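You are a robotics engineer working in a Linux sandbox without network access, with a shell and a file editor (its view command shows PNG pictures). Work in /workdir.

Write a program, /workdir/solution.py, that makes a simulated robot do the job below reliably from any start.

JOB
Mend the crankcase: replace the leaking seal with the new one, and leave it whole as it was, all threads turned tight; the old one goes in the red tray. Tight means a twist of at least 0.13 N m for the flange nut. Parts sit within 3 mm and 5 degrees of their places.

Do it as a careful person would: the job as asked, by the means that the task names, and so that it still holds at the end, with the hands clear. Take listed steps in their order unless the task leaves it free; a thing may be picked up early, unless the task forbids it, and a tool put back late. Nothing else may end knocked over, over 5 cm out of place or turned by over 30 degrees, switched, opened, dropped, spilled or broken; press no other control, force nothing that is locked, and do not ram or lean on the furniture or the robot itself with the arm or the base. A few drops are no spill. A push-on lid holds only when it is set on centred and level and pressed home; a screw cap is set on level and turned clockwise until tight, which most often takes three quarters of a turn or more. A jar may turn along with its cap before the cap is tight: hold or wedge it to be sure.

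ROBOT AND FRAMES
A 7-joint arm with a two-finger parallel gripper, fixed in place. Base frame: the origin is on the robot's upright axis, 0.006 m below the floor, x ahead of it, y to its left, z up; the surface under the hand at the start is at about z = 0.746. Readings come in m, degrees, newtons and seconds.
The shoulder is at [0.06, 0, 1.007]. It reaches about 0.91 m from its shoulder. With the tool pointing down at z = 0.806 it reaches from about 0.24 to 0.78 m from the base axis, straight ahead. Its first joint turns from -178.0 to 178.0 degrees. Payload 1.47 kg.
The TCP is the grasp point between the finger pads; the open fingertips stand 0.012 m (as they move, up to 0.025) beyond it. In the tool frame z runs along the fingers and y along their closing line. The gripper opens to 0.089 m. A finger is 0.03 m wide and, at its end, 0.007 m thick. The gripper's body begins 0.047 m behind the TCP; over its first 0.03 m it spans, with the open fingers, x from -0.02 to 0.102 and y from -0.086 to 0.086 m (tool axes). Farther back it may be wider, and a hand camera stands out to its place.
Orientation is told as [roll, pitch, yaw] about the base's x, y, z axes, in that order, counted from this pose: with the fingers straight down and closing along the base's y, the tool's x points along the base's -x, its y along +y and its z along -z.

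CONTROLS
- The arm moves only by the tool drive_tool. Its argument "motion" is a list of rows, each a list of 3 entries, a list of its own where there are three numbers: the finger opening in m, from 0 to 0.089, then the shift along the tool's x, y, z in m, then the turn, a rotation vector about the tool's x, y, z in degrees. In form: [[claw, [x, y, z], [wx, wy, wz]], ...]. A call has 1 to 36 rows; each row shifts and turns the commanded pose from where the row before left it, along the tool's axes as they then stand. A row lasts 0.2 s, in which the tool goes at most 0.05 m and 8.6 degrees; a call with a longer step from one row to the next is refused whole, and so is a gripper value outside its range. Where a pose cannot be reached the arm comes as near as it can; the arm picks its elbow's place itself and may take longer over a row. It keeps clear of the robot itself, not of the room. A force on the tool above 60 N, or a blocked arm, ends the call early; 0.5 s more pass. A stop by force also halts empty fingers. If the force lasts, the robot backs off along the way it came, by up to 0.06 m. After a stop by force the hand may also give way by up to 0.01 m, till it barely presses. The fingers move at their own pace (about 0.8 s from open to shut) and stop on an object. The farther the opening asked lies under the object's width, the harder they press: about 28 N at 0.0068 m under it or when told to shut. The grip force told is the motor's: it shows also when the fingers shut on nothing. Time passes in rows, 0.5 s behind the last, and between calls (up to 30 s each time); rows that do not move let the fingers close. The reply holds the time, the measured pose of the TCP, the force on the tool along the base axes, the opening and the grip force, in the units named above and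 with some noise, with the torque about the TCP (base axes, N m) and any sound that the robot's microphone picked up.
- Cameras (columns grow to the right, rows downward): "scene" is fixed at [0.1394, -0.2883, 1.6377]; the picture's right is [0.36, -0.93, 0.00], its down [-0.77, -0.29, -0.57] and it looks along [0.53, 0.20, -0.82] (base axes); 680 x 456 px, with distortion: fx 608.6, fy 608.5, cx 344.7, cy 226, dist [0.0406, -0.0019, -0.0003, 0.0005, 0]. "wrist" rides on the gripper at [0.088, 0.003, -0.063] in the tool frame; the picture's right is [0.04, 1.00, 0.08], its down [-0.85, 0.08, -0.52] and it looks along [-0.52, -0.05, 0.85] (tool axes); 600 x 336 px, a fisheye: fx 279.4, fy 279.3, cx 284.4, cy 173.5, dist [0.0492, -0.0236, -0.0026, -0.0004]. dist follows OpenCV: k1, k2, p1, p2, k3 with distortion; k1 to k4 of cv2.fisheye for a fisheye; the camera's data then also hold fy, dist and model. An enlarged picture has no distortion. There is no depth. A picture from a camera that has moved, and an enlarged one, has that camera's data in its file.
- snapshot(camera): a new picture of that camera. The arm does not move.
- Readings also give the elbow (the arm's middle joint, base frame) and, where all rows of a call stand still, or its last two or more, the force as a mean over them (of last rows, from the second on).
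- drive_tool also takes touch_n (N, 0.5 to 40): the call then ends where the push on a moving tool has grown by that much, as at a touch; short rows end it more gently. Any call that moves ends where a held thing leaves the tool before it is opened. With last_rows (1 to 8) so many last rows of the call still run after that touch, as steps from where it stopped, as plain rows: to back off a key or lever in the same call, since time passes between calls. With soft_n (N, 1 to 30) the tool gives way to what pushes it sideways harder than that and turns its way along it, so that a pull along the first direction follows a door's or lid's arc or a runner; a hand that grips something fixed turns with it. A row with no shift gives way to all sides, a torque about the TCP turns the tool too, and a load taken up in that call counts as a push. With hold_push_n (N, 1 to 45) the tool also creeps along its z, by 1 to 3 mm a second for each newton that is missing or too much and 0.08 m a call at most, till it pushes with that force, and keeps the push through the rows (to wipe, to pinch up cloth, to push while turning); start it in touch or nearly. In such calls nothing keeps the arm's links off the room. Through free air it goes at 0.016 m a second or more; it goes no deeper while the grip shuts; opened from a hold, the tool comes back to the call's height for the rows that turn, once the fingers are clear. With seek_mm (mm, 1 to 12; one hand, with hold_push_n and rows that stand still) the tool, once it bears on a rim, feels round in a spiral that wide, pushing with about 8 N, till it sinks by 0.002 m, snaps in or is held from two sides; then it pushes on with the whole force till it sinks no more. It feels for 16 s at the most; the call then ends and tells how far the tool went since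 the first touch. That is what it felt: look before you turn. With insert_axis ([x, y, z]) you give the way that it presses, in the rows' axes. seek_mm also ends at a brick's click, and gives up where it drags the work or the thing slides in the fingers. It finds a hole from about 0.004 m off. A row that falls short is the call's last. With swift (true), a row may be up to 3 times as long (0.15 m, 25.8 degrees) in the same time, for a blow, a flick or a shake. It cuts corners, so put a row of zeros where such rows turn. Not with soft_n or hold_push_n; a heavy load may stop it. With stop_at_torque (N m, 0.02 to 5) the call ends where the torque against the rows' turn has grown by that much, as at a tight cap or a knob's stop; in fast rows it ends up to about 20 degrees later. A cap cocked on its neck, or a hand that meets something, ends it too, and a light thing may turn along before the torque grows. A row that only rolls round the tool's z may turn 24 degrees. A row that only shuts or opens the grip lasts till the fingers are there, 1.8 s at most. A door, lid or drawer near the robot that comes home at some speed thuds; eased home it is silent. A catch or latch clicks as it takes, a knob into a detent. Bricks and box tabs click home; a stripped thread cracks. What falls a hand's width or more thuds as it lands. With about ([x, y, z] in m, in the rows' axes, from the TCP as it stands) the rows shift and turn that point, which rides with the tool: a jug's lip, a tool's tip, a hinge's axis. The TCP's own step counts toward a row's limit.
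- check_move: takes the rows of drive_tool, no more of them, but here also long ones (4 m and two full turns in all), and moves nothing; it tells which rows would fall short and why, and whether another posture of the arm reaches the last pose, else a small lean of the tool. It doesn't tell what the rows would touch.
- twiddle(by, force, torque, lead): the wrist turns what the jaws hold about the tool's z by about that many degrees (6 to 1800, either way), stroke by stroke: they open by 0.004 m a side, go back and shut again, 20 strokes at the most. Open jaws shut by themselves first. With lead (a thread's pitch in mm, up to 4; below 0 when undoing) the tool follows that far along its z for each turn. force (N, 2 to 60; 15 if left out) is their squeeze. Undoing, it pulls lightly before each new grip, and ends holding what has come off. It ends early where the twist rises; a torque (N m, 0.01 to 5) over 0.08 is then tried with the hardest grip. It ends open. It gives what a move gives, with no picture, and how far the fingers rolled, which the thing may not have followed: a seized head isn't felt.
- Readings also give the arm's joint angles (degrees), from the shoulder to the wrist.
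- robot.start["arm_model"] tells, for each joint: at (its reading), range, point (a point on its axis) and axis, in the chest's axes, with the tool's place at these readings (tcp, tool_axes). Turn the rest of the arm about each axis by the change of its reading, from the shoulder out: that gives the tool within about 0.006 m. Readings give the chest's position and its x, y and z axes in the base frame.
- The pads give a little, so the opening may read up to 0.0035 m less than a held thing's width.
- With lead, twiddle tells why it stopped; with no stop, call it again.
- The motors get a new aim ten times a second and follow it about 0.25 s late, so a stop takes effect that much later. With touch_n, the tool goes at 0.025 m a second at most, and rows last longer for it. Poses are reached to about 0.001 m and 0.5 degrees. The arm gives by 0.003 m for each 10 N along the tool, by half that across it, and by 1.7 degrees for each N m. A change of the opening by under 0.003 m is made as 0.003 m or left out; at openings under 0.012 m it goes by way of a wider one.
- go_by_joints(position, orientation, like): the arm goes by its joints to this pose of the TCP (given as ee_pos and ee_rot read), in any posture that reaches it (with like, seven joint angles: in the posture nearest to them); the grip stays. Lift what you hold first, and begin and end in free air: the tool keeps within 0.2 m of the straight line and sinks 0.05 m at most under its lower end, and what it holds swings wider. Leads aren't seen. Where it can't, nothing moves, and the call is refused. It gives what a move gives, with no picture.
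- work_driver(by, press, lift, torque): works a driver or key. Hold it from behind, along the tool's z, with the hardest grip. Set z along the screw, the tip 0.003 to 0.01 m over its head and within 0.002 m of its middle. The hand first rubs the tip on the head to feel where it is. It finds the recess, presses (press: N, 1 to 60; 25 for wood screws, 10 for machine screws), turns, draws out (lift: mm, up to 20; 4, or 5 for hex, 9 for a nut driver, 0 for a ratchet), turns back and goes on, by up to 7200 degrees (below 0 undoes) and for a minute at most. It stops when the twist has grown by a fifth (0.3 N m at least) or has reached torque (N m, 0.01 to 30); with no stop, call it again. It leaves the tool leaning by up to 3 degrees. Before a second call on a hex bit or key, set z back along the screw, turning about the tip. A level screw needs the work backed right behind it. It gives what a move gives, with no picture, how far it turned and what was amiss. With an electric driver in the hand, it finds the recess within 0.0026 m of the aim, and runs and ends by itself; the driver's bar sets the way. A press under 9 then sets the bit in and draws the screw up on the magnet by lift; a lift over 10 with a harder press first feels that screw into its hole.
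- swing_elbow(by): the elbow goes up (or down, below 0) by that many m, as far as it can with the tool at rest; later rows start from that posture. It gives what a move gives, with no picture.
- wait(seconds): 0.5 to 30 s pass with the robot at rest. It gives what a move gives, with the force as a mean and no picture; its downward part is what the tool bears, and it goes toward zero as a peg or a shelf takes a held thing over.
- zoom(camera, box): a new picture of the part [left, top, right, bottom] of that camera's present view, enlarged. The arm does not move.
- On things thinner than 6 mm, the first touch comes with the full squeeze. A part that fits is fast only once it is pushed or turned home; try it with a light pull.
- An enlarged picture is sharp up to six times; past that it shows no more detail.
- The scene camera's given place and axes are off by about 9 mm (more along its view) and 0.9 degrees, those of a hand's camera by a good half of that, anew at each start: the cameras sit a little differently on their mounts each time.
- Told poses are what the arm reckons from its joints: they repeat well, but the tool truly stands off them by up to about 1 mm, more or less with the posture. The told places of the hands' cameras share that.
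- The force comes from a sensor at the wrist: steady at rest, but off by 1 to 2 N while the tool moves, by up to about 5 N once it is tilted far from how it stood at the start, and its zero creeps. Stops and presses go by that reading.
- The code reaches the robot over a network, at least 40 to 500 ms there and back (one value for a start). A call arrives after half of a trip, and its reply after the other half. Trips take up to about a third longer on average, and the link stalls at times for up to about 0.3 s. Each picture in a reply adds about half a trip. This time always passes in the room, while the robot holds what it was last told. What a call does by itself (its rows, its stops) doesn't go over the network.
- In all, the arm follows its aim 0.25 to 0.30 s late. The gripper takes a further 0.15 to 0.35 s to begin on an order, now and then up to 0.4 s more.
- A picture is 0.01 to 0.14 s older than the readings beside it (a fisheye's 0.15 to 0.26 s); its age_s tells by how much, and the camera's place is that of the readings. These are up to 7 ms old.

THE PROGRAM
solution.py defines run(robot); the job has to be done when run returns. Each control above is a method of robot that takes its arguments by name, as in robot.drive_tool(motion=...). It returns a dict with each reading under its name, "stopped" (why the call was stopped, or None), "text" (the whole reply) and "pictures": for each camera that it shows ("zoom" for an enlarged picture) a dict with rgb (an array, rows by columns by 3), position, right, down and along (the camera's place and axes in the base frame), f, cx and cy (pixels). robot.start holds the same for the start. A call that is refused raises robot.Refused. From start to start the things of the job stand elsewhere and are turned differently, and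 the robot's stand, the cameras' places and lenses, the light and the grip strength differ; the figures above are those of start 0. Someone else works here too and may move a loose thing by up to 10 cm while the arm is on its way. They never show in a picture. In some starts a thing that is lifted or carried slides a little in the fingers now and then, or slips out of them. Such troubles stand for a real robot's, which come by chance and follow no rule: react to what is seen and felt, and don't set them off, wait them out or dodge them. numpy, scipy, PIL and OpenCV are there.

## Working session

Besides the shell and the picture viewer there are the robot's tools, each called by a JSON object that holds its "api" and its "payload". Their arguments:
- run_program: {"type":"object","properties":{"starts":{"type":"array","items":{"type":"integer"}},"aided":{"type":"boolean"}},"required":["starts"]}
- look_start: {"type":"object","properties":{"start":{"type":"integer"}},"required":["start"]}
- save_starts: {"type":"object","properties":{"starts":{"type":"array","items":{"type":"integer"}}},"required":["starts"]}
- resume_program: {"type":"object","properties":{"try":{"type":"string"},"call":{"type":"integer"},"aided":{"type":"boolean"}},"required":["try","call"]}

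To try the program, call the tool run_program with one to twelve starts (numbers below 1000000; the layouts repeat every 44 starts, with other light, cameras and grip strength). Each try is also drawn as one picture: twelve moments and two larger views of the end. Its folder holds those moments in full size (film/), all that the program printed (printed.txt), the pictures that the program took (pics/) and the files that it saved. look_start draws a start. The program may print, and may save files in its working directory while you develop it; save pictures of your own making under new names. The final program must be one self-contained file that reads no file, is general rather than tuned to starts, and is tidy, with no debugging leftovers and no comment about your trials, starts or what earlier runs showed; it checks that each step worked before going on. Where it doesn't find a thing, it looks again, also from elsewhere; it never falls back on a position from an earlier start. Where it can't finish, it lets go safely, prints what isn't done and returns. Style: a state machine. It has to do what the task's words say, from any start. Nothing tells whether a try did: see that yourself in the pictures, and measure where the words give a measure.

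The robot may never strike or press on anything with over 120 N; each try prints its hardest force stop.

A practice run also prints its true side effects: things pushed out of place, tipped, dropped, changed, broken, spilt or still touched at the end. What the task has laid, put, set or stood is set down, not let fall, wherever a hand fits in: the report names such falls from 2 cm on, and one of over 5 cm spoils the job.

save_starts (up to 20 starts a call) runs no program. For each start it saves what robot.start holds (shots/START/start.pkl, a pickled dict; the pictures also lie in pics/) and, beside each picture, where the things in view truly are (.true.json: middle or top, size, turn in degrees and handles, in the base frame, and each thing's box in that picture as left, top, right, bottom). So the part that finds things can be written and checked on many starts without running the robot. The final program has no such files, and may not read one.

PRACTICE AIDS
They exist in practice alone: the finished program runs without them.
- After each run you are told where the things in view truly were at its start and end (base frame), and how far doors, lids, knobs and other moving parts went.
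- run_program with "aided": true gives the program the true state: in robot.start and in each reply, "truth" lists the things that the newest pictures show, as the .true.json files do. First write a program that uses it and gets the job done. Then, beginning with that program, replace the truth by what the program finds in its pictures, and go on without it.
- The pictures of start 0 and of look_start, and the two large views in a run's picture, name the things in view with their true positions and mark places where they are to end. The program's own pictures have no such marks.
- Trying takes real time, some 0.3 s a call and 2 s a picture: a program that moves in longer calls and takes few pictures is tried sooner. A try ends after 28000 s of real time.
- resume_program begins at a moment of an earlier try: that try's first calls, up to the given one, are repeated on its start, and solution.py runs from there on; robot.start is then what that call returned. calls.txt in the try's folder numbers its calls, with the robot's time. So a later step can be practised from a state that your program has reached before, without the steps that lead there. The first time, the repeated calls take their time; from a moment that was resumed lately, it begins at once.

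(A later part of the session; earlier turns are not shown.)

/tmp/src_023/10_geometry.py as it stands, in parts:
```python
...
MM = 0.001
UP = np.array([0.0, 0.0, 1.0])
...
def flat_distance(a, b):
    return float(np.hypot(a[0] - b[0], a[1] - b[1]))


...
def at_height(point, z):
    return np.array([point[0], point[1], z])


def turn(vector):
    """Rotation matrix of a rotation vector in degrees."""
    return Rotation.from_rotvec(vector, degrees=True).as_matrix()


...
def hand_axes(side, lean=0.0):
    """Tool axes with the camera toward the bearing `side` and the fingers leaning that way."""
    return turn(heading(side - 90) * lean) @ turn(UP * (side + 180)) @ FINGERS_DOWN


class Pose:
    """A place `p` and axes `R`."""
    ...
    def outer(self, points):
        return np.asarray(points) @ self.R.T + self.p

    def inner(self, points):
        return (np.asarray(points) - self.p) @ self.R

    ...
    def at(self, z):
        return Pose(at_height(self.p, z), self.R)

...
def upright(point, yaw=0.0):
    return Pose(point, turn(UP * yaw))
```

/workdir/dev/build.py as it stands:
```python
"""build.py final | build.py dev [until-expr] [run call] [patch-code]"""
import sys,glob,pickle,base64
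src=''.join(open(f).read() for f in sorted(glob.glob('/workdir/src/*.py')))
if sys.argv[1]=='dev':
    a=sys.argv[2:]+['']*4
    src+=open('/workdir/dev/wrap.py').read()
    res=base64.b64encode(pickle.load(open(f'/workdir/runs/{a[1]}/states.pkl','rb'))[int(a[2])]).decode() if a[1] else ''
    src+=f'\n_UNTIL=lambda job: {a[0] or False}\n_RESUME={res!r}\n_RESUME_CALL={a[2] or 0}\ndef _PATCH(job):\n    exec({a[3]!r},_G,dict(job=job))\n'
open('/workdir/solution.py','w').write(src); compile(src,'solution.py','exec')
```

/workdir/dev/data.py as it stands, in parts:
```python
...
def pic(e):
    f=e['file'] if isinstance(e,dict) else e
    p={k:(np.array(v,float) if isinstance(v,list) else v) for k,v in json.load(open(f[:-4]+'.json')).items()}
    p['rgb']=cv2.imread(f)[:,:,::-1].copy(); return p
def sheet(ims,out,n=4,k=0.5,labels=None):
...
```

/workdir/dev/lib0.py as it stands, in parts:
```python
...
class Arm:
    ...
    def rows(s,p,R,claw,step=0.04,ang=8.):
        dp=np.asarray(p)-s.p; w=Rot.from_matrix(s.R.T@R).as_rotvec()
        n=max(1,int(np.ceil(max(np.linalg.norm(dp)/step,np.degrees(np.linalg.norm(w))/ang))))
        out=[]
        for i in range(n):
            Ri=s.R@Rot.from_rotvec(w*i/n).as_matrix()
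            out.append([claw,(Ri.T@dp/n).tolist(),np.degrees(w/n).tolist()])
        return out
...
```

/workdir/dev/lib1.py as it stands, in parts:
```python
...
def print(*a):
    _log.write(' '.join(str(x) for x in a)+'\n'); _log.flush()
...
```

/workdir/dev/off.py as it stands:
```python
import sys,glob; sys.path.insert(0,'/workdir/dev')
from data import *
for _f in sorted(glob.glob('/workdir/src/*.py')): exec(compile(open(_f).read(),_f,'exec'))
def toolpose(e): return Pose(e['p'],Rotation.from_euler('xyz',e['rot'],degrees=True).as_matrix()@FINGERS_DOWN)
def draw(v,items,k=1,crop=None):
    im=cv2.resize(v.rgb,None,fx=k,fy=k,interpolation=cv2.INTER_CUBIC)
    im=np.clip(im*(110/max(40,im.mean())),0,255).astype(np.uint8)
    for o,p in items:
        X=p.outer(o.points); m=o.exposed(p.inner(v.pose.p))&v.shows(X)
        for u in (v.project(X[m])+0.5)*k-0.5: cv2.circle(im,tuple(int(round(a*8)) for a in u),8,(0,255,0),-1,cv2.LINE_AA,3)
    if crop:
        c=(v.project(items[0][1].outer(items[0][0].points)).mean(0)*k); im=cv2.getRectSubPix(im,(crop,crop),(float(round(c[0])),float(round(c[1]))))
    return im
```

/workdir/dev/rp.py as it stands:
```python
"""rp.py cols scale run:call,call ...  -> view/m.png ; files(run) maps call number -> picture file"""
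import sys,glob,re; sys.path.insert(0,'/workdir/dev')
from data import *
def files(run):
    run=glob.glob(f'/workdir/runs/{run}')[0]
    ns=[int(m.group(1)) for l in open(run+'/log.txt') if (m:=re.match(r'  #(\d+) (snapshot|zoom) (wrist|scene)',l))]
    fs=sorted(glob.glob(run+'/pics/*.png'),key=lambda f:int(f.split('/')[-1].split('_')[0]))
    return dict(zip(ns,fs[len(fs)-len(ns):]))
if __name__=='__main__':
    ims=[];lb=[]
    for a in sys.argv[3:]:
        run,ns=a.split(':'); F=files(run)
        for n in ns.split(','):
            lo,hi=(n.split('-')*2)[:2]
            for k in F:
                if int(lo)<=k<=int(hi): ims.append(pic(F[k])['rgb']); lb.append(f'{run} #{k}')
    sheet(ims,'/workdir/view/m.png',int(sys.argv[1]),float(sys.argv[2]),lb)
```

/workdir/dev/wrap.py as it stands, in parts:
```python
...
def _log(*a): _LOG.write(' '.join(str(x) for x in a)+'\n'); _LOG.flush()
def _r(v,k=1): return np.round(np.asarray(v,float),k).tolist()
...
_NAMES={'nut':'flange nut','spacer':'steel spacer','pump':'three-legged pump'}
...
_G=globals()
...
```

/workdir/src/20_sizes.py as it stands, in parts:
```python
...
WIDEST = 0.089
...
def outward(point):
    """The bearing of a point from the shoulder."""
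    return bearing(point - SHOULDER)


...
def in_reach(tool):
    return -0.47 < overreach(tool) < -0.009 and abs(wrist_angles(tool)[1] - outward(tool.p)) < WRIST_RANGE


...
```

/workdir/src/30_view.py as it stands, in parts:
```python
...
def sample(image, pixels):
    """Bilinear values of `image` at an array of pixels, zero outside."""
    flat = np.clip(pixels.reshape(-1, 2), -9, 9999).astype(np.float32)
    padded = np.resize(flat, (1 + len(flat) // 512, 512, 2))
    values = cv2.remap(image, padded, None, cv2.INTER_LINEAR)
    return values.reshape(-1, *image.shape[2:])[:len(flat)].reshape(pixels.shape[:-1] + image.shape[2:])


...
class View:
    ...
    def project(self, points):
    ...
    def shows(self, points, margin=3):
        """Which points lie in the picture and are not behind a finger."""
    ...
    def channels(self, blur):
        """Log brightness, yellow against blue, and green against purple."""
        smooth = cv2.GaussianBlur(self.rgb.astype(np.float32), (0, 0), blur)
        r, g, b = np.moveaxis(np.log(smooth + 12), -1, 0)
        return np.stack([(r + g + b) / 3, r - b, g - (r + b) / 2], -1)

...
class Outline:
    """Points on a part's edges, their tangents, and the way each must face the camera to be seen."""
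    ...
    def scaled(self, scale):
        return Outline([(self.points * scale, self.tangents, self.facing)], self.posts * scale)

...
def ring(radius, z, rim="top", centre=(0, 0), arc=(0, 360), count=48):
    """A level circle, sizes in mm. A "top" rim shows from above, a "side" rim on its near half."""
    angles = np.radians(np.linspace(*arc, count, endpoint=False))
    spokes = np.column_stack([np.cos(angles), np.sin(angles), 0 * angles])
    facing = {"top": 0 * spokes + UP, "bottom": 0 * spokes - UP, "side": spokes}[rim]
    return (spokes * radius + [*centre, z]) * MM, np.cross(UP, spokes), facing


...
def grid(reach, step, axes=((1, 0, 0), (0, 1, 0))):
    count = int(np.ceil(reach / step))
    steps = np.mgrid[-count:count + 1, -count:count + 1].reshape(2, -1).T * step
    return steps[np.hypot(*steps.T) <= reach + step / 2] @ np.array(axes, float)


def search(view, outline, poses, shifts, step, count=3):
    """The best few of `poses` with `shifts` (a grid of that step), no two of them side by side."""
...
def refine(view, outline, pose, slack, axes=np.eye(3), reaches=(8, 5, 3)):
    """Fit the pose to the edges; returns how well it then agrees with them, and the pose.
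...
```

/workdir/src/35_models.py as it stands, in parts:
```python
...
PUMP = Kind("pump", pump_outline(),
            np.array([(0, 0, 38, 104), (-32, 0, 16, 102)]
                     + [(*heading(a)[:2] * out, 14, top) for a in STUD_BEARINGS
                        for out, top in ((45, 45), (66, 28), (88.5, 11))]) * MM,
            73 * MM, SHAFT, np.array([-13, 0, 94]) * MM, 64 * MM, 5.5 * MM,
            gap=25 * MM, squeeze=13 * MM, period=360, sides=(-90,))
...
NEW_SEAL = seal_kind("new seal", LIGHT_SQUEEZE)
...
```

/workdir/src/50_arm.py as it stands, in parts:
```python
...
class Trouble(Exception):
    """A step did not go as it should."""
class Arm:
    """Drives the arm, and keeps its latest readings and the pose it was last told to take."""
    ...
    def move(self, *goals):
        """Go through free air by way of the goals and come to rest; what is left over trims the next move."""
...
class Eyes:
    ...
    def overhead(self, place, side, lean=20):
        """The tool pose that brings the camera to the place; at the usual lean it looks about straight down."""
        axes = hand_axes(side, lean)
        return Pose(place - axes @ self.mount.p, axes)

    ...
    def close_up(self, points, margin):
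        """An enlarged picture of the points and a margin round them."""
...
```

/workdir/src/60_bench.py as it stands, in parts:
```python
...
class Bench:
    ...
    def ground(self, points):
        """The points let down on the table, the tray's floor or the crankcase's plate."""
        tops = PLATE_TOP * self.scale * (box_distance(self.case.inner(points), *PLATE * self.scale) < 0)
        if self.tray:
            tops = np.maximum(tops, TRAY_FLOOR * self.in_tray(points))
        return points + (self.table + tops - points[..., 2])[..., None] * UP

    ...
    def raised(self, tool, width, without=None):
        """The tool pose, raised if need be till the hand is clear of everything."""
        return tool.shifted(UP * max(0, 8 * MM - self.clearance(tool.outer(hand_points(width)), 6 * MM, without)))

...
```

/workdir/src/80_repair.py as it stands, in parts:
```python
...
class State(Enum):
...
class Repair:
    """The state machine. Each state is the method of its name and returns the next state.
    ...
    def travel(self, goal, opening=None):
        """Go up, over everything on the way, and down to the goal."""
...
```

```bash
cd /workdir && cat > dev/inject_early.py <<'E'
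import random
_G['_drops']={}
_drive=Arm.drive
def _where(job,part):
    found=[]
    for cam in ('scene','wrist'):
        job.robot.snapshot(camera=cam); found+=[t for t in _RB.truth if t['name']==_NAMES.get(part.name,part.name)]
    return found[0] if found else None
_G['_where']=_where
def drive(s,rows,_drive=_drive,job=job,random=random,**stops):
    part=job.part; key=id(part)
    if part and part.hold and part.proper in WHICH and job.state.name in('PARK','FIT','DISCARD') and len(rows)>12 and not stops and key not in _drops and (part.proper is not NEW_SEAL or job.state.name=='FIT'):
        B=job.bench; p=s.aim; ds=[]
        for r in rows:
            p=p@Pose(r[1],turn(r[2])); ds.append(flat_distance((p@part.hold).p,B.case.p))
        want=random.uniform(*SPAN); k=int(np.argmin(abs(np.array(ds)-want))); _drops[key]=1
        k=max(0,k-1); wide=min(WIDEST,part.width+0.012)
        _drive(s,rows[:k]+[[wide,*r[1:]] for r in rows[k:k+3]]); s.claw=wide; s.aim=s.pose
        part.pose=upright(B.ground((s.pose@part.hold).p),part.pose.yaw); part.hold=None
        s.move(s.aim.at(B.table+0.3)); t=_where(job,part)
        _log('DROP',part.name,job.goal.name,'at',round(ds[k+1]*1e3),'to',t and (_r(B.case.inner(t['centre'])*1e3,0),'tilt',t['tilt'],_r((np.array(t['foot_top_z'])-B.table)*1e3,0)))
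        raise Trouble('injected drop')
    return _drive(s,rows,**stops)
Arm.drive=drive
E
cat > dev/inject_shots.py <<'E'
_recover=Repair.recover
def recover(s,_recover=_recover):
    part=s.part; B=s.bench
    if s.troubles[-1]!='injected drop': return _recover(s)
    t=_where(s,part)
    if t:
        c=np.array(t['centre']); top=t['foot_top_z'][1]
        part.pose=upright(at_height(c,t['foot_top_z'][0]),t['yaw']+90)
        if t['tilt']<3 and part.proper is not PUMP: return State.LOCATE
        if c[2]>0.7:
            for side,h in [(0,0)]+[(a,0.05) for a in (-135,-45,45,135)]:
                tool=s.eyes.overhead(at_height(c,B.table+0.26+part.height),outward(c)) if not h else Pose(at_height(c,top+h),hand_axes(outward(c)+side))
                tool=B.raised(tool,part.opening,part)
                if in_reach(tool):
                    s.arm.move(s.arm.aim.at(B.table+0.22)); s.travel(tool.at(max(tool.p[2],B.table+0.22)),part.opening); s.arm.move(tool)
                    s.eyes.close_up(c+grid(part.radius+0.01 if h else 0.115,0.01),0.01 if h else part.radius)
                    _log('LYING',_RB.n,part.name,t)
        if part.proper is PUMP and flat_distance(c,B.case.p)<0.09: return State.DONE
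    _log('SKIPPED',part.name)
    s.plan=[st for st in s.plan if st[0] is not part]
    s.arm.move(s.arm.aim.at(B.table+0.25)); s.travel(Pose(B.case.p+UP*0.25,hand_axes(B.case.yaw)))
    return State.NEXT_STEP
Repair.recover=recover
E
python3 dev/build.py dev "len(job.troubles)>3 or (job.goal and job.goal.name=='FIT' and job.part is not job.bench.new_seal)" "" "" "_G['WHICH']=(PUMP,SHIELD,OLD_SEAL,NEW_SEAL);_G['SPAN']=(0.02,0.17)
$(cat dev/inject_early.py dev/inject_shots.py)"
```

```text
(no output)
```

{"api": "run_program", "payload": {"starts": [136,137,138,139,140,141,142,143,144,145,146,147], "aided": true}}

```text
start 136: the program ran to its end; ended at 1005 s after 349 calls; force stops 0; side effects: sc shield on the floor; picture: runs/035_start136/film.png
truly, at the start (base frame, m): splash shield middle [0.56, -0.141, 0.816], turned -97.0 degrees; three-legged pump middle [0.582, -0.144, 0.862], turned -97.0 degrees; steel spacer middle [0.649, -0.152, 0.824], turned -97.0 degrees; steel spacer middle [0.524, -0.058, 0.824], turned -97.0 degrees; steel spacer middle [0.505, -0.213, 0.824], turned -97.0 degrees; new seal middle [0.671, -0.281, 0.742], turned 103.0 degrees; flange nut middle [0.649, -0.152, 0.833], turned -97.0 degrees; flange nut middle [0.524, -0.058, 0.833], turned -97.0 degrees; flange nut middle [0.505, -0.213, 0.833], turned -97.0 degrees; red tray top [0.67, 0.107, 0.739], turned -97.0 degrees
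truly, at the end (base frame, m): three-legged pump middle [0.541, -0.34, 0.766], turned 128.0 degrees; steel spacer middle [0.408, 0.036, 0.739], turned -90.0 degrees; steel spacer middle [0.403, 0.103, 0.739], turned -106.0 degrees; steel spacer middle [0.366, -0.229, 0.739], turned -88.0 degrees; new seal middle [0.56, -0.141, 0.817], turned -9.0 degrees; flange nut middle [0.412, -0.093, 0.74], turned 144.0 degrees; flange nut middle [0.421, -0.026, 0.74], turned 107.0 degrees; flange nut middle [0.401, -0.173, 0.74], turned 125.0 degrees; leaking seal middle [0.669, 0.109, 0.746], turned 120.0 degrees; red tray top [0.67, 0.107, 0.739], turned -97.0 degrees; red tray middle [0.67, 0.107, 0.747], turned -97.0 degrees; peg board middle [0.507, 0.144, 0.742], turned -92.0 degrees; leaflet middle [0.9, 0.112, 0.871], turned -94.0 degrees; engine flywheel middle [0.835, -0.438, 0.758], turned -122.0 degrees
trouble 209 PARK injected drop
trouble 247 PARK injected drop
trouble 262 DISCARD injected drop
Trying again: the part slipped out of the fingers.
Trying again: the part slipped out of the fingers.

start 137: the program ran to its end; ended at 941 s after 303 calls; force stops 0; side effects: sc worn was dropped, not set down; picture: runs/035_start137/film.png
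truly, at the start (base frame, m): splash shield middle [0.649, -0.03, 0.817], turned -87.0 degrees; three-legged pump middle [0.671, -0.029, 0.862], turned -87.0 degrees; steel spacer middle [0.736, -0.025, 0.825], turned -87.0 degrees; steel spacer middle [0.601, 0.043, 0.825], turned -87.0 degrees; steel spacer middle [0.61, -0.108, 0.825], turned -87.0 degrees; new seal middle [0.509, 0.104, 0.745], turned -59.0 degrees; flange nut middle [0.736, -0.025, 0.834], turned -87.0 degrees; flange nut middle [0.601, 0.043, 0.834], turned -87.0 degrees; flange nut middle [0.61, -0.108, 0.834], turned -87.0 degrees; red tray top [0.705, 0.269, 0.742], turned -62.0 degrees; peg board middle [0.594, 0.179, 0.746], turned -84.0 degrees
truly, at the end (base frame, m): splash shield middle [0.687, -0.219, 0.75], turned 92.0 degrees; three-legged pump middle [0.81, -0.113, 0.769], turned -34.0 degrees; steel spacer middle [0.421, -0.032, 0.742], turned -90.0 degrees; steel spacer middle [0.433, 0.098, 0.742], turned -90.0 degrees; steel spacer middle [0.439, -0.134, 0.742], turned -74.0 degrees; new seal middle [0.545, 0.13, 0.751], turned 128.0 degrees; flange nut middle [0.482, -0.017, 0.744], turned -69.0 degrees; flange nut middle [0.463, 0.043, 0.744], turned -67.0 degrees; flange nut middle [0.472, -0.081, 0.744], turned -51.0 degrees; leaking seal middle [0.686, 0.181, 0.754], turned -123.0 degrees; red tray top [0.706, 0.269, 0.742], turned -62.0 degrees; peg board middle [0.594, 0.179, 0.746], turned -84.0 degrees; red tray middle [0.706, 0.269, 0.749], turned -62.0 degrees
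trouble 203 PARK injected drop
trouble 222 PARK injected drop
trouble 239 DISCARD injected drop

start 138: the program ran to its end; ended at 1007 s after 310 calls; force stops 0; side effects: sc seal on the floor; sc worn was dropped, not set down; sc shield was dropped, not set down; picture: runs/035_start138/film.png
truly, at the start (base frame, m): splash shield middle [0.621, -0.136, 0.807], turned -85.0 degrees; three-legged pump middle [0.642, -0.134, 0.851], turned -85.0 degrees; steel spacer middle [0.706, -0.128, 0.815], turned -85.0 degrees; steel spacer middle [0.572, -0.066, 0.815], turned -85.0 degrees; steel spacer middle [0.585, -0.213, 0.815], turned -85.0 degrees; new seal middle [0.513, -0.273, 0.737], turned 126.0 degrees; flange nut middle [0.706, -0.128, 0.823], turned -85.0 degrees; flange nut middle [0.572, -0.066, 0.823], turned -85.0 degrees; flange nut middle [0.585, -0.213, 0.823], turned -85.0 degrees; red tray top [0.671, 0.065, 0.734], turned -87.0 degrees
truly, at the end (base frame, m): splash shield middle [0.479, -0.236, 0.742], turned -84.0 degrees; three-legged pump middle [0.537, -0.453, 0.762], turned -3.0 degrees; steel spacer middle [0.408, -0.068, 0.734], turned -90.0 degrees; steel spacer middle [0.403, 0.001, 0.734], turned -90.0 degrees; steel spacer middle [0.394, -0.182, 0.734], turned -75.0 degrees; new seal middle [0.073, -0.089, 0.009], turned 152.0 degrees; flange nut middle [0.469, -0.082, 0.735], turned 142.0 degrees; flange nut middle [0.46, -0.023, 0.735], turned 61.0 degrees; flange nut middle [0.451, -0.158, 0.735], turned 69.0 degrees; leaking seal middle [0.645, 0.031, 0.75], turned -45.0 degrees; red tray top [0.671, 0.065, 0.734], turned -87.0 degrees; red tray middle [0.671, 0.065, 0.741], turned -87.0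 degrees; peg board middle [0.509, 0.09, 0.737], turned -61.0 degrees; leaflet middle [0.862, 0.129, 0.86], turned -81.0 degrees
trouble 207 PARK injected drop
trouble 242 PARK injected drop
trouble 253 LIFT the part slipped out of the fingers
Trying again: the part slipped out of the fingers.

start 139: the program ran to its end; ended at 1056 s after 334 calls; force stops 0; side effects: sc worn was dropped, not set down; picture: runs/035_start139/film.png
truly, at the start (base frame, m): splash shield middle [0.458, -0.435, 0.823], turned -125.0 degrees; three-legged pump middle [0.477, -0.448, 0.869], turned -125.0 degrees; steel spacer middle [0.531, -0.486, 0.831], turned -125.0 degrees; steel spacer middle [0.466, -0.346, 0.831], turned -125.0 degrees; steel spacer middle [0.377, -0.472, 0.831], turned -125.0 degrees; new seal middle [0.291, -0.581, 0.75], turned 91.0 degrees; flange nut middle [0.531, -0.486, 0.84], turned -125.0 degrees; flange nut middle [0.466, -0.346, 0.84], turned -125.0 degrees; flange nut middle [0.377, -0.472, 0.84], turned -125.0 degrees; red tray top [0.678, -0.26, 0.747], turned -127.0 degrees
truly, at the end (base frame, m): splash shield middle [0.289, -0.337, 0.755], turned 168.0 degrees; three-legged pump middle [0.431, -0.692, 0.795], turned -152.0 degrees; steel spacer middle [0.311, -0.257, 0.747], turned -135.0 degrees; steel spacer middle [0.361, -0.207, 0.747], turned -136.0 degrees; new seal middle [0.458, -0.435, 0.824], turned 166.0 degrees; flange nut middle [0.354, -0.303, 0.748], turned 156.0 degrees; flange nut middle [0.396, -0.258, 0.748], turned 136.0 degrees; flange nut middle [0.286, -0.338, 0.748], turned 136.0 degrees; leaking seal middle [0.722, -0.308, 0.757], turned 8.0 degrees; red tray top [0.678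, -0.26, 0.747], turned -127.0 degrees; peg board middle [0.531, -0.184, 0.75], turned -144.0 degrees; red tray middle [0.678, -0.26, 0.755], turned -127.0 degrees; leaflet middle [0.838, -0.325, 0.872], turned -121.0 degrees
trouble 212 PARK injected drop
trouble 231 PARK injected drop
trouble 262 LIFT the part slipped out of the fingers
Trying again: the part slipped out of the fingers.
Trying again: the fingers met something on the way to the new seal.

start 140: the program ran to its end; ended at 848 s after 275 calls; force stops 0; side effects: sc worn was dropped, not set down; picture: runs/035_start140/film.png
truly, at the start (base frame, m): splash shield middle [0.576, 0.07, 0.83], turned -79.0 degrees; three-legged pump middle [0.598, 0.074, 0.877], turned -79.0 degrees; steel spacer middle [0.666, 0.088, 0.838], turned -79.0 degrees; steel spacer middle [0.515, 0.139, 0.838], turned -79.0 degrees; steel spacer middle [0.546, -0.017, 0.838], turned -79.0 degrees; new seal middle [0.744, 0.136, 0.754], turned -92.0 degrees; flange nut middle [0.666, 0.088, 0.848], turned -79.0 degrees; flange nut middle [0.515, 0.139, 0.848], turned -79.0 degrees; flange nut middle [0.546, -0.017, 0.848], turned -79.0 degrees; red tray top [0.604, 0.303, 0.752], turned -78.0 degrees
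truly, at the end (base frame, m): 
trouble 206 PARK injected drop
trouble 241 PARK injected drop
trouble 256 DISCARD injected drop

start 141: the program ran to its end; ended at 989 s after 312 calls; force stops 0; side effects: sc worn on the floor; sc worn was dropped, not set down; picture: runs/035_start141/film.png
truly, at the start (base frame, m): splash shield middle [0.579, -0.063, 0.813], turned -88.0 degrees; three-legged pump middle [0.601, -0.063, 0.858], turned -88.0 degrees; steel spacer middle [0.666, -0.061, 0.821], turned -88.0 degrees; steel spacer middle [0.533, 0.011, 0.821], turned -88.0 degrees; steel spacer middle [0.538, -0.14, 0.821], turned -88.0 degrees; new seal middle [0.708, -0.193, 0.741], turned 139.0 degrees; flange nut middle [0.666, -0.061, 0.83], turned -88.0 degrees; flange nut middle [0.533, 0.011, 0.83], turned -88.0 degrees; flange nut middle [0.538, -0.14, 0.83], turned -88.0 degrees; red tray top [0.636, 0.219, 0.739], turned -90.0 degrees
truly, at the end (base frame, m): splash shield middle [0.693, -0.339, 0.762], turned 71.0 degrees; three-legged pump middle [0.521, -0.325, 0.765], turned -132.0 degrees; steel spacer middle [0.402, 0.079, 0.739], turned -90.0 degrees; steel spacer middle [0.391, 0.142, 0.739], turned -94.0 degrees; new seal middle [0.579, -0.063, 0.814], turned -73.0 degrees; flange nut middle [0.43, -0.041, 0.74], turned -154.0 degrees; flange nut middle [0.428, 0.022, 0.74], turned 168.0 degrees; flange nut middle [0.433, -0.124, 0.74], turned -167.0 degrees; red tray top [0.636, 0.219, 0.739], turned -90.0 degrees; peg board middle [0.492, 0.161, 0.742], turned -78.0 degrees; red tray middle [0.636, 0.219, 0.746], turned -90.0 degrees; leaflet middle [0.825, 0.213, 0.862], turned -95.0 degrees
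trouble 199 PARK injected drop
trouble 234 PARK injected drop
trouble 253 DISCARD injected drop

start 142: the program ran to its end; ended at 953 s after 326 calls; force stops 0; side effects: sc pump is still touched; sc worn was dropped, not set down; picture: runs/035_start142/film.png
truly, at the start (base frame, m): splash shield middle [0.571, -0.106, 0.817], turned -92.0 degrees; three-legged pump middle [0.593, -0.107, 0.861], turned -92.0 degrees; steel spacer middle [0.657, -0.109, 0.824], turned -92.0 degrees; steel spacer middle [0.53, -0.029, 0.824], turned -92.0 degrees; steel spacer middle [0.525, -0.179, 0.824], turned -92.0 degrees; new seal middle [0.759, -0.134, 0.746], turned -139.0 degrees; flange nut middle [0.657, -0.109, 0.833], turned -92.0 degrees; flange nut middle [0.53, -0.029, 0.833], turned -92.0 degrees; flange nut middle [0.525, -0.179, 0.833], turned -92.0 degrees; red tray top [0.674, 0.096, 0.743], turned -74.0 degrees
truly, at the end (base frame, m): splash shield middle [0.596, -0.248, 0.765], turned 80.0 degrees; three-legged pump middle [0.571, -0.342, 0.769], turned 54.0 degrees; steel spacer middle [0.399, 0.046, 0.743], turned -90.0 degrees; steel spacer middle [0.358, -0.168, 0.743], turned -106.0 degrees; steel spacer middle [0.348, -0.232, 0.743], turned -90.0 degrees; new seal middle [0.493, -0.302, 0.746], turned -131.0 degrees; flange nut middle [0.423, -0.074, 0.744], turned -36.0 degrees; flange nut middle [0.426, -0.011, 0.744], turned -76.0 degrees; flange nut middle [0.419, -0.151, 0.744], turned -50.0 degrees; leaking seal middle [0.739, 0.018, 0.746], turned 65.0 degrees; red tray top [0.674, 0.096, 0.743], turned -74.0 degrees; engine flywheel middle [0.777, -0.418, 0.761], turned 58.0 degrees; tall nut middle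 [0.475, -0.635, 0.746], turned -128.0 degrees; tall nut middle [0.501, -0.701, 0.746], turned -121.0 degrees; red tray middle [0.674, 0.096, 0.75], turned -74.0 degrees; peg board middle [0.503, 0.136, 0.746], turned -122.0 degrees
trouble 188 PARK injected drop
trouble 226 PARK injected drop
trouble 261 DISCARD injected drop
Trying again: the fingers met something on the way to the new seal.
Trying again: the fingers met something on the way to the new seal.

start 143: the program ran to its end; ended at 926 s after 313 calls; force stops 0; side effects: sc worn was dropped, not set down; picture: runs/035_start143/film.png
truly, at the start (base frame, m): splash shield middle [0.587, 0.103, 0.826], turned -76.0 degrees; three-legged pump middle [0.608, 0.108, 0.871], turned -76.0 degrees; steel spacer middle [0.671, 0.124, 0.834], turned -76.0 degrees; steel spacer middle [0.526, 0.165, 0.834], turned -76.0 degrees; steel spacer middle [0.563, 0.019, 0.834], turned -76.0 degrees; new seal middle [0.68, -0.041, 0.755], turned -173.0 degrees; flange nut middle [0.671, 0.124, 0.843], turned -76.0 degrees; flange nut middle [0.526, 0.165, 0.843], turned -76.0 degrees; flange nut middle [0.563, 0.019, 0.843], turned -76.0 degrees; red tray top [0.803, 0.137, 0.752], turned -5.0 degrees; peg board middle [0.445, 0.294, 0.755], turned -69.0 degrees
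truly, at the end (base frame, m): splash shield middle [0.555, 0.02, 0.825], turned 129.0 degrees; three-legged pump middle [0.784, -0.091, 0.792], turned 139.0 degrees; steel spacer middle [0.399, 0.034, 0.752], turned -75.0 degrees; steel spacer middle [0.377, 0.187, 0.752], turned -77.0 degrees; steel spacer middle [0.421, -0.041, 0.752], turned -71.0 degrees; new seal middle [0.587, 0.103, 0.828], turned -45.0 degrees; flange nut middle [0.438, 0.082, 0.753], turned 112.0 degrees; flange nut middle [0.456, 0.011, 0.753], turned 83.0 degrees; leaking seal middle [0.651, 0.044, 0.773], turned -119.0 degrees; red tray top [0.803, 0.137, 0.752], turned -5.0 degrees; red tray middle [0.803, 0.137, 0.759], turned -5.0 degrees; peg board middle [0.445, 0.294, 0.755], turned -69.0 degrees; engine flywheel middle [0.896, -0.101, 0.77], turned -57.0 degrees; leaflet middle [0.736, 0.483, 0.89], turned -72.0 degrees
trouble 191 PARK injected drop
trouble 213 PARK injected drop
trouble 248 DISCARD injected drop

start 144: the program ran to its end; ended at 816 s after 226 calls; force stops 0; side effects: none; picture: runs/035_start144/film.png
truly, at the start (base frame, m): splash shield middle [0.542, -0.175, 0.809], turned -96.0 degrees; three-legged pump middle [0.564, -0.177, 0.854], turned -96.0 degrees; steel spacer middle [0.629, -0.184, 0.817], turned -96.0 degrees; steel spacer middle [0.507, -0.096, 0.817], turned -96.0 degrees; steel spacer middle [0.491, -0.245, 0.817], turned -96.0 degrees; new seal middle [0.651, -0.344, 0.738], turned -98.0 degrees; flange nut middle [0.629, -0.184, 0.826], turned -96.0 degrees; flange nut middle [0.507, -0.096, 0.826], turned -96.0 degrees; flange nut middle [0.491, -0.245, 0.826], turned -96.0 degrees; red tray top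 [0.646, 0.02, 0.735], turned -100.0 degrees; peg board middle [0.486, 0.043, 0.739], turned -103.0 degrees
truly, at the end (base frame, m): splash shield middle [0.543, -0.176, 0.809], turned -92.0 degrees; three-legged pump middle [0.484, -0.209, 0.83], turned -144.0 degrees; steel spacer middle [0.33, -0.209, 0.735], turned -105.0 degrees; steel spacer middle [0.392, -0.059, 0.735], turned -106.0 degrees; steel spacer middle [0.33, -0.275, 0.735], turned -90.0 degrees; new seal middle [0.651, -0.344, 0.738], turned -98.0 degrees; flange nut middle [0.399, -0.117, 0.737], turned -47.0 degrees; flange nut middle [0.387, -0.18, 0.737], turned -28.0 degrees; flange nut middle [0.384, -0.243, 0.737], turned -2.0 degrees; leaking seal middle [0.542, -0.175, 0.811], turned -96.0 degrees; red tray top [0.646, 0.02, 0.735], turned -100.0 degrees; peg board middle [0.486, 0.043, 0.739], turned -103.0 degrees; red tray middle [0.646, 0.02, 0.742], turned -100.0 degrees
trouble 204 PARK injected drop

start 145: the program ran to its end; ended at 963 s after 294 calls; force stops 0; side effects: sc worn is still touched; picture: runs/035_start145/film.png
truly, at the start (base frame, m): splash shield middle [0.462, -0.389, 0.823], turned -122.0 degrees; three-legged pump middle [0.481, -0.401, 0.871], turned -122.0 degrees; steel spacer middle [0.54, -0.437, 0.832], turned -122.0 degrees; steel spacer middle [0.464, -0.297, 0.832], turned -122.0 degrees; steel spacer middle [0.381, -0.432, 0.832], turned -122.0 degrees; new seal middle [0.404, -0.633, 0.748], turned 100.0 degrees; flange nut middle [0.54, -0.437, 0.841], turned -122.0 degrees; flange nut middle [0.464, -0.297, 0.841], turned -122.0 degrees; flange nut middle [0.381, -0.432, 0.841], turned -122.0 degrees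; red tray top [0.634, -0.234, 0.745], turned -111.0 degrees
truly, at the end (base frame, m): splash shield middle [0.508, 0.074, 0.754], turned -44.0 degrees; three-legged pump middle [0.268, -0.481, 0.795], turned -127.0 degrees; steel spacer middle [0.291, -0.275, 0.745], turned -135.0 degrees; steel spacer middle [0.417, -0.159, 0.745], turned -135.0 degrees; steel spacer middle [0.247, -0.328, 0.745], turned -119.0 degrees; new seal middle [0.404, -0.633, 0.748], turned 100.0 degrees; flange nut middle [0.354, -0.27, 0.747], turned 112.0 degrees; flange nut middle [0.387, -0.216, 0.747], turned 89.0 degrees; flange nut middle [0.309, -0.338, 0.747], turned 95.0 degrees; leaking seal middle [0.314, -0.203, 0.748], turned -135.0 degrees; red tray top [0.635, -0.233, 0.745], turned -110.0 degrees; peg board middle [0.53, -0.148, 0.749], turned -108.0 degrees; red tray middle [0.635, -0.233, 0.753], turned -110.0 degrees
trouble 213 PARK injected drop
trouble 248 PARK injected drop
trouble 263 DISCARD injected drop
Trying again: the part slipped out of the fingers.
Trying again: the part slipped out of the fingers.

start 146: the program ran to its end; ended at 1127 s after 362 calls; force stops 0; side effects: none; picture: runs/035_start146/film.png
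truly, at the start (base frame, m): splash shield middle [0.664, -0.118, 0.825], turned -87.0 degrees; three-legged pump middle [0.685, -0.117, 0.869], turned -87.0 degrees; steel spacer middle [0.748, -0.114, 0.833], turned -87.0 degrees; steel spacer middle [0.617, -0.047, 0.833], turned -87.0 degrees; steel spacer middle [0.625, -0.194, 0.833], turned -87.0 degrees; new seal middle [0.765, -0.316, 0.756], turned 22.0 degrees; flange nut middle [0.748, -0.114, 0.842], turned -87.0 degrees; flange nut middle [0.617, -0.047, 0.842], turned -87.0 degrees; flange nut middle [0.625, -0.194, 0.842], turned -87.0 degrees; red tray top [0.733, 0.115, 0.753], turned -84.0 degrees
truly, at the end (base frame, m): splash shield middle [0.549, -0.153, 0.761], turned 3.0 degrees; three-legged pump middle [0.473, -0.231, 0.818], turned -76.0 degrees; steel spacer middle [0.429, 0.02, 0.753], turned -90.0 degrees; steel spacer middle [0.417, 0.081, 0.753], turned -90.0 degrees; steel spacer middle [0.598, -0.287, 0.753], turned -74.0 degrees; new seal middle [0.558, 0.086, 0.758], turned -110.0 degrees; flange nut middle [0.473, -0.047, 0.754], turned 113.0 degrees; flange nut middle [0.492, 0.01, 0.754], turned 111.0 degrees; leaking seal middle [0.734, 0.116, 0.76], turned 180.0 degrees; red tray top [0.733, 0.115, 0.753], turned -84.0 degrees; red tray middle [0.733, 0.115, 0.76], turned -84.0 degrees; peg board middle [0.537, 0.154, 0.756], turned -133.0 degrees; leaflet middle [0.933, 0.156, 0.892], turned -77.0 degrees
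trouble 221 PARK injected drop
trouble 256 PARK injected drop
trouble 291 DISCARD injected drop

start 147: the program ran to its end; ended at 892 s after 273 calls; force stops 0; side effects: sc worn was dropped, not set down; picture: runs/035_start147/film.png
truly, at the start (base frame, m): splash shield middle [0.587, -0.172, 0.818], turned -101.0 degrees; three-legged pump middle [0.608, -0.176, 0.862], turned -101.0 degrees; steel spacer middle [0.67, -0.188, 0.826], turned -101.0 degrees; steel spacer middle [0.559, -0.091, 0.826], turned -101.0 degrees; steel spacer middle [0.531, -0.235, 0.826], turned -101.0 degrees; new seal middle [0.476, 0.028, 0.749], turned 62.0 degrees; flange nut middle [0.67, -0.188, 0.835], turned -101.0 degrees; flange nut middle [0.559, -0.091, 0.835], turned -101.0 degrees; flange nut middle [0.531, -0.235, 0.835], turned -101.0 degrees; red tray top [0.741, 0.019, 0.747], turned -96.0 degrees
truly, at the end (base frame, m): 
trouble 209 PARK injected drop
trouble 228 PARK injected drop
trouble 243 DISCARD injected drop
Trying again: the part slipped out of the fingers.
```

```bash
cd /workdir; grep "^DROP" runs/035_*/log.txt | sed 's/runs\/035_start//; s/\/log.txt:DROP//; s/\.0//g' | sort -k2,3 -s | cut -c1-130
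```

```text
136 leaking seal DISCARD at 168 to ([67, 156, 7], 'tilt', 0, [0, 14])
137 leaking seal DISCARD at 44 to ([48, 210, 16], 'tilt', 44, [-4, 36])
138 leaking seal DISCARD at 138 to ([39, 165, 20], 'tilt', 146, [-1, 40])
139 leaking seal DISCARD at 43 to ([143, 255, 13], 'tilt', 156, [-4, 30])
140 leaking seal DISCARD at 117 to None
141 leaking seal DISCARD at 105 to ([34, 719, -432], 'tilt', 90, [-459, -406])
142 leaking seal DISCARD at 167 to ([164, 130, 6], 'tilt', 180, [-1, 12])
143 leaking seal DISCARD at 71 to ([48, -72, 24], 'tilt', 28, [9, 39])
145 leaking seal DISCARD at 145 to ([169, 214, 7], 'tilt', 0, [-0, 14])
146 leaking seal DISCARD at 89 to ([158, 207, 8], 'tilt', 0, [1, 14])
147 leaking seal DISCARD at 134 to ([131, 269, 23], 'tilt', 90, [0, 46])
136 new seal FIT at 108 to ([198, -87, 7], 'tilt', 0, [0, 14])
137 new seal FIT at 101 to ([-95, 166, 13], 'tilt', 27, [-5, 31])
138 new seal FIT at 36 to ([-221, -110, -721], 'tilt', 90, [-746, -695])
139 new seal FIT at 91 to ([17, -220, 6], 'tilt', 0, [-1, 12])
140 new seal FIT at 71 to None
141 new seal FIT at 56 to ([242, -273, 7], 'tilt', 0, [1, 14])
142 new seal FIT at 83 to ([-71, -199, 6], 'tilt', 0, [-1, 12])
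143 new seal FIT at 136 to ([41, -133, 6], 'tilt', 0, [-1, 12])
146 new seal FIT at 115 to ([-95, 209, 10], 'tilt', 8, [-0, 20])
147 new seal FIT at 85 to None
136 pump PARK at 119 to ([-5, -209, 31], 'tilt', 106, [-96, 158])
137 pump PARK at 116 to ([157, -90, 31], 'tilt', 106, [-92, 154])
138 pump PARK at 140 to ([-112, -308, 32], 'tilt', 104, [-88, 151])
139 pump PARK at 101 to ([124, -227, 51], 'tilt', 0, [-1, 104])
140 pump PARK at 145 to ([-86, -202, 53], 'tilt', 131, [-52, 157])
141 pump PARK at 117 to ([29, -274, 65], 'tilt', 127, [-58, 187])
142 pump PARK at 48 to ([-14, -100, 116], 'tilt', 66, [-5, 237])
143 pump PARK at 145 to ([144, -236, 43], 'tilt', 116, [-75, 162])
144 pump PARK at 22 to ([-55, -40, 99], 'tilt', 31, [-1, 198])
145 pump PARK at 149 to ([-116, -181, 54], 'tilt', 0, [-0, 108])
146 pump PARK at 80 to ([-197, -103, 70], 'tilt', 97, [-10, 150])
147 pump PARK at 87 to ([61, -385, 60], 'tilt', 128, [-57, 178])
136 splash shield PARK at 80 to ([-910, -630, -712], 'tilt', 90, [-742, -682])
137 splash shield PARK at 54 to ([28, -189, 12], 'tilt', 0, [1, 24])
138 splash shield PARK at 54 to ([-150, -86, 12], 'tilt', 0, [-0, 23])
139 splash shield PARK at 153 to ([-195, -18, 11], 'tilt', 180, [-1, 23])
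140 splash shield PARK at 92 to None
141 splash shield PARK at 85 to ([105, -279, 28], 'tilt', 90, [-6, 62])
142 splash shield PARK at 86 to ([26, -152, 25], 'tilt', 90, [-8, 59])
143 splash shield PARK at 95 to ([-51, -72, 76], 'tilt', 55, [38, 114])
145 splash shield PARK at 116 to ([-204, 418, 13], 'tilt', 0, [-0, 25])
146 splash shield PARK at 35 to ([-117, -29, 13], 'tilt', 180, [1, 24])
147 splash shield PARK at 158 to ([-264, -133, 12], 'tilt', 0, [0, 23])
```

```bash
cd /workdir && python3 - <<'E'
import sys,glob,re; sys.path.insert(0,'dev')
from data import *
from rp import files
ims=[];lb=[]
for d in sorted(glob.glob('runs/035_*')):
    r=d[5:]; F=files(r)
    ns=[int(l.split()[1]) for l in open(d+'/log.txt') if l.startswith('LYING') and ' pump ' in l]
    if ns: ims.append(pic(F[ns[0]])['rgb']); lb.append(f'{r} #{ns[0]}')
sheet(ims,'view/m.png',4,0.55,lb)
E
```

```text
(no output)
```

View /workdir/view/m.png

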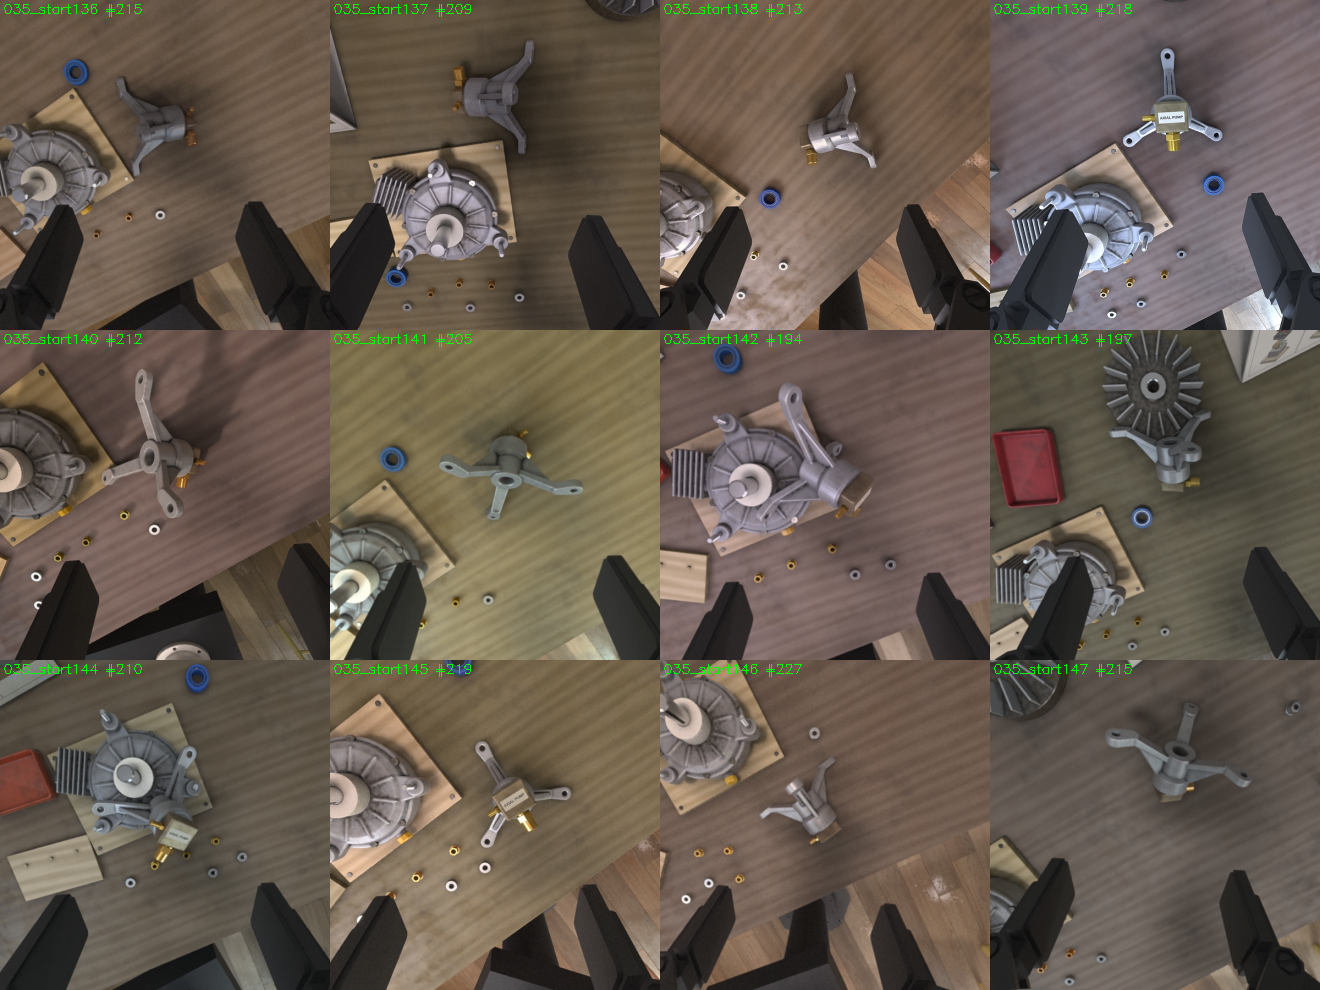

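```bash
cd /workdir/dev && cat > lying.py <<'E'
from live import *
import ast
def lying(pat='035_*'):
    for d in sorted(glob.glob('/workdir/runs/'+pat)):
        r=d.split('/')[-1]; seen=set()
        for l in open(d+'/log.txt'):
            if l.startswith('LYING'):
                head,t=l.split(' {',1); h=head.split(None,2); first=h[2] not in seen; seen.add(h[2])
                yield r,int(h[1]),h[2],ast.literal_eval('{'+t),first
def part_of(j,name): return [p for p in j.bench.parts if p.name==name][0]
E
python3 - <<'E'
from lying import *
ims=[];lb=[];cnt={}
for r,n,name,t,first in lying():
    if name!='pump':
        k=cnt[r,name]=cnt.get((r,name),0)+1
        if k==3: ims.append(pic(files(r)[n])['rgb']); lb.append(f'{r[4:]} #{n} {name[:5]} {t["tilt"]}')
sheet(ims,'/workdir/view/m.png',5,0.45,lb); print(cnt)
E
```

```text
{('035_start137', 'leaking seal'): 5, ('035_start137', 'new seal'): 5, ('035_start138', 'leaking seal'): 5, ('035_start139', 'splash shield'): 5, ('035_start139', 'leaking seal'): 1, ('035_start141', 'splash shield'): 1, ('035_start142', 'splash shield'): 5, ('035_start142', 'leaking seal'): 5, ('035_start143', 'splash shield'): 5, ('035_start143', 'leaking seal'): 5, ('035_start146', 'splash shield'): 5, ('035_start146', 'new seal'): 5, ('035_start147', 'leaking seal'): 1}
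```

View /workdir/view/m.png

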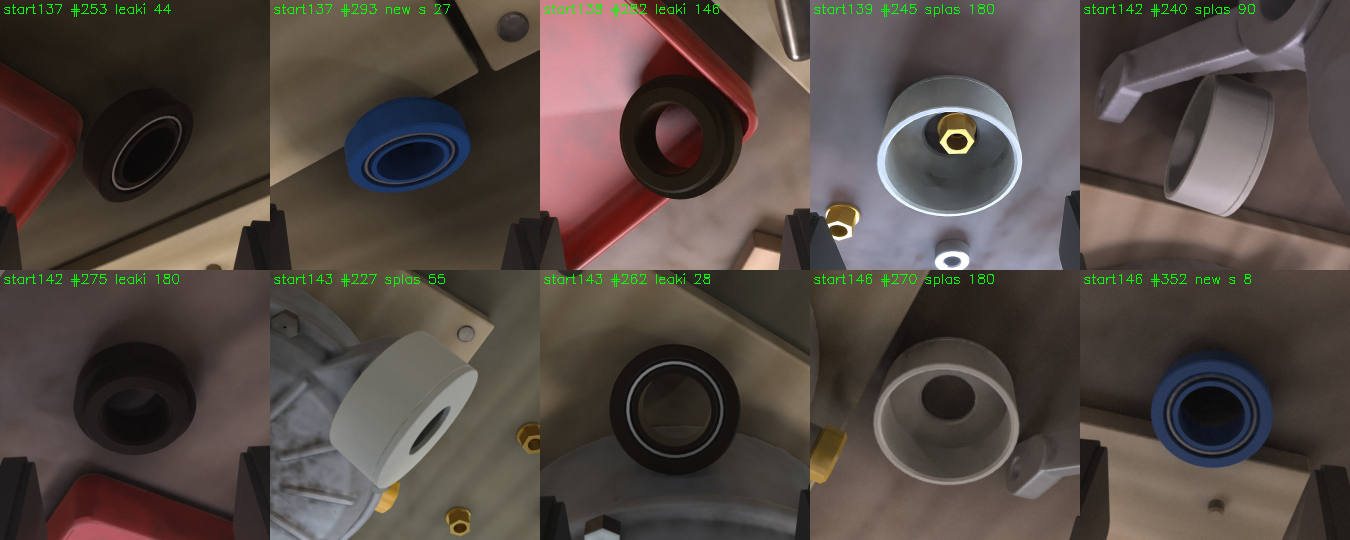

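```bash
cd /workdir/dev && python3 - <<'E'
from lying import *
def profile(v,pose,s,z,rmax,arc=(0,360)):
    r=np.arange(6,rmax,0.05); a=np.radians(np.arange(*arc,2.0))
    X=pose.outer(np.stack([r[:,None]*np.cos(a),r[:,None]*np.sin(a),np.full((len(r),len(a)),z)],-1)*MM*s)
    c=sample(v.channels(1.0),v.project(X)); g=np.linalg.norm(np.gradient(c,axis=0),axis=-1)*v.shows(X); g=ndimage.gaussian_filter1d(g.mean(1),2)*20
    return [(round(float(r[i]),2),round(float(g[i]),2)) for i in range(1,len(r)-1) if g[i]>g[i-1] and g[i]>=g[i+1] and g[i]>0.3*g.max()]
ims=[]
for r,n,name,t,first in lying():
    if t['tilt']==180 and not first and r[-3:] in('142','146'):
        j=job(r,n); v=vw(r,n,j); s=j.bench.scale
        if 'shield' in name: O=Outline([ring(27.05,24,count=72),ring(27,0.5,'side',count=72)]); H=24;R=30
        else: O=Outline([ring(19.25,9.5,count=72),ring(19.25,0.5,'side',count=72)]); H=13.5;R=22
        O=O.scaled(s); g=upright(at_height(t['centre'],j.bench.table))
        sc,p=max((refine(v,O,q,[3,3,0,0,0,0]) for q in search(v,O,[g],grid(.002,.0004),.0004)),key=lambda x:x[0])
        print(r,n,round(sc,2),np.round((p.p-g.p)*1e3,1),profile(v,p,s,H,R))
        if 'shield' in name: print('    z2.5',profile(v,p,s,2.5,14),'z0',profile(v,p,s,0,14))
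        ims.append(draw(v,[(O,p)],1,420))
sheet(ims,'/workdir/view/m.png',4,0.85)
E
```

```text
035_start142 271 0.75 [ 0.5 -0.7  0. ] [(10.35, 0.21), (10.9, 0.21), (11.65, 0.15), (15.95, 0.42), (16.8, 0.25)]
035_start142 275 0.74 [ 1.4 -0.7  0. ] [(6.35, 0.1), (6.9, 0.09), (7.4, 0.09), (7.9, 0.09), (8.85, 0.1), (9.45, 0.11), (10.45, 0.22), (10.95, 0.24), (11.75, 0.27), (15.9, 0.3), (16.85, 0.18), (17.9, 0.14), (18.95, 0.12)]
035_start142 279 0.71 [ 0.8 -0.2  0. ] [(10.4, 0.2), (11.0, 0.18), (16.0, 0.5), (16.95, 0.27)]
035_start142 283 0.76 [-0.1 -0.2  0. ] [(10.3, 0.23), (10.95, 0.26), (11.5, 0.15), (15.9, 0.36), (17.0, 0.24), (18.4, 0.12), (19.5, 0.12)]
035_start146 266 0.91 [-0.4  0.4  0. ] [(24.3, 0.38), (27.35, 0.93)]
    z2.5 [(11.1, 0.84)] z0 [(9.75, 0.33), (10.75, 0.28), (11.45, 0.31), (13.0, 0.22)]
035_start146 270 0.96 [-0.   0.4  0. ] [(24.45, 0.4), (27.25, 0.81)]
    z2.5 [(11.2, 0.73)] z0 [(10.25, 0.34), (11.4, 0.4), (12.5, 0.19)]
035_start146 274 0.83 [-0.   0.6  0. ] [(24.45, 0.37), (27.25, 0.94)]
    z2.5 [(11.2, 0.73)] z0 [(10.2, 0.35), (11.3, 0.43), (12.55, 0.23)]
035_start146 278 0.96 [-0.2  0.8  0. ] [(24.3, 0.46), (27.3, 1.01)]
    z2.5 [(11.1, 0.85)] z0 [(9.95, 0.32), (11.55, 0.39), (12.75, 0.26)]
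```

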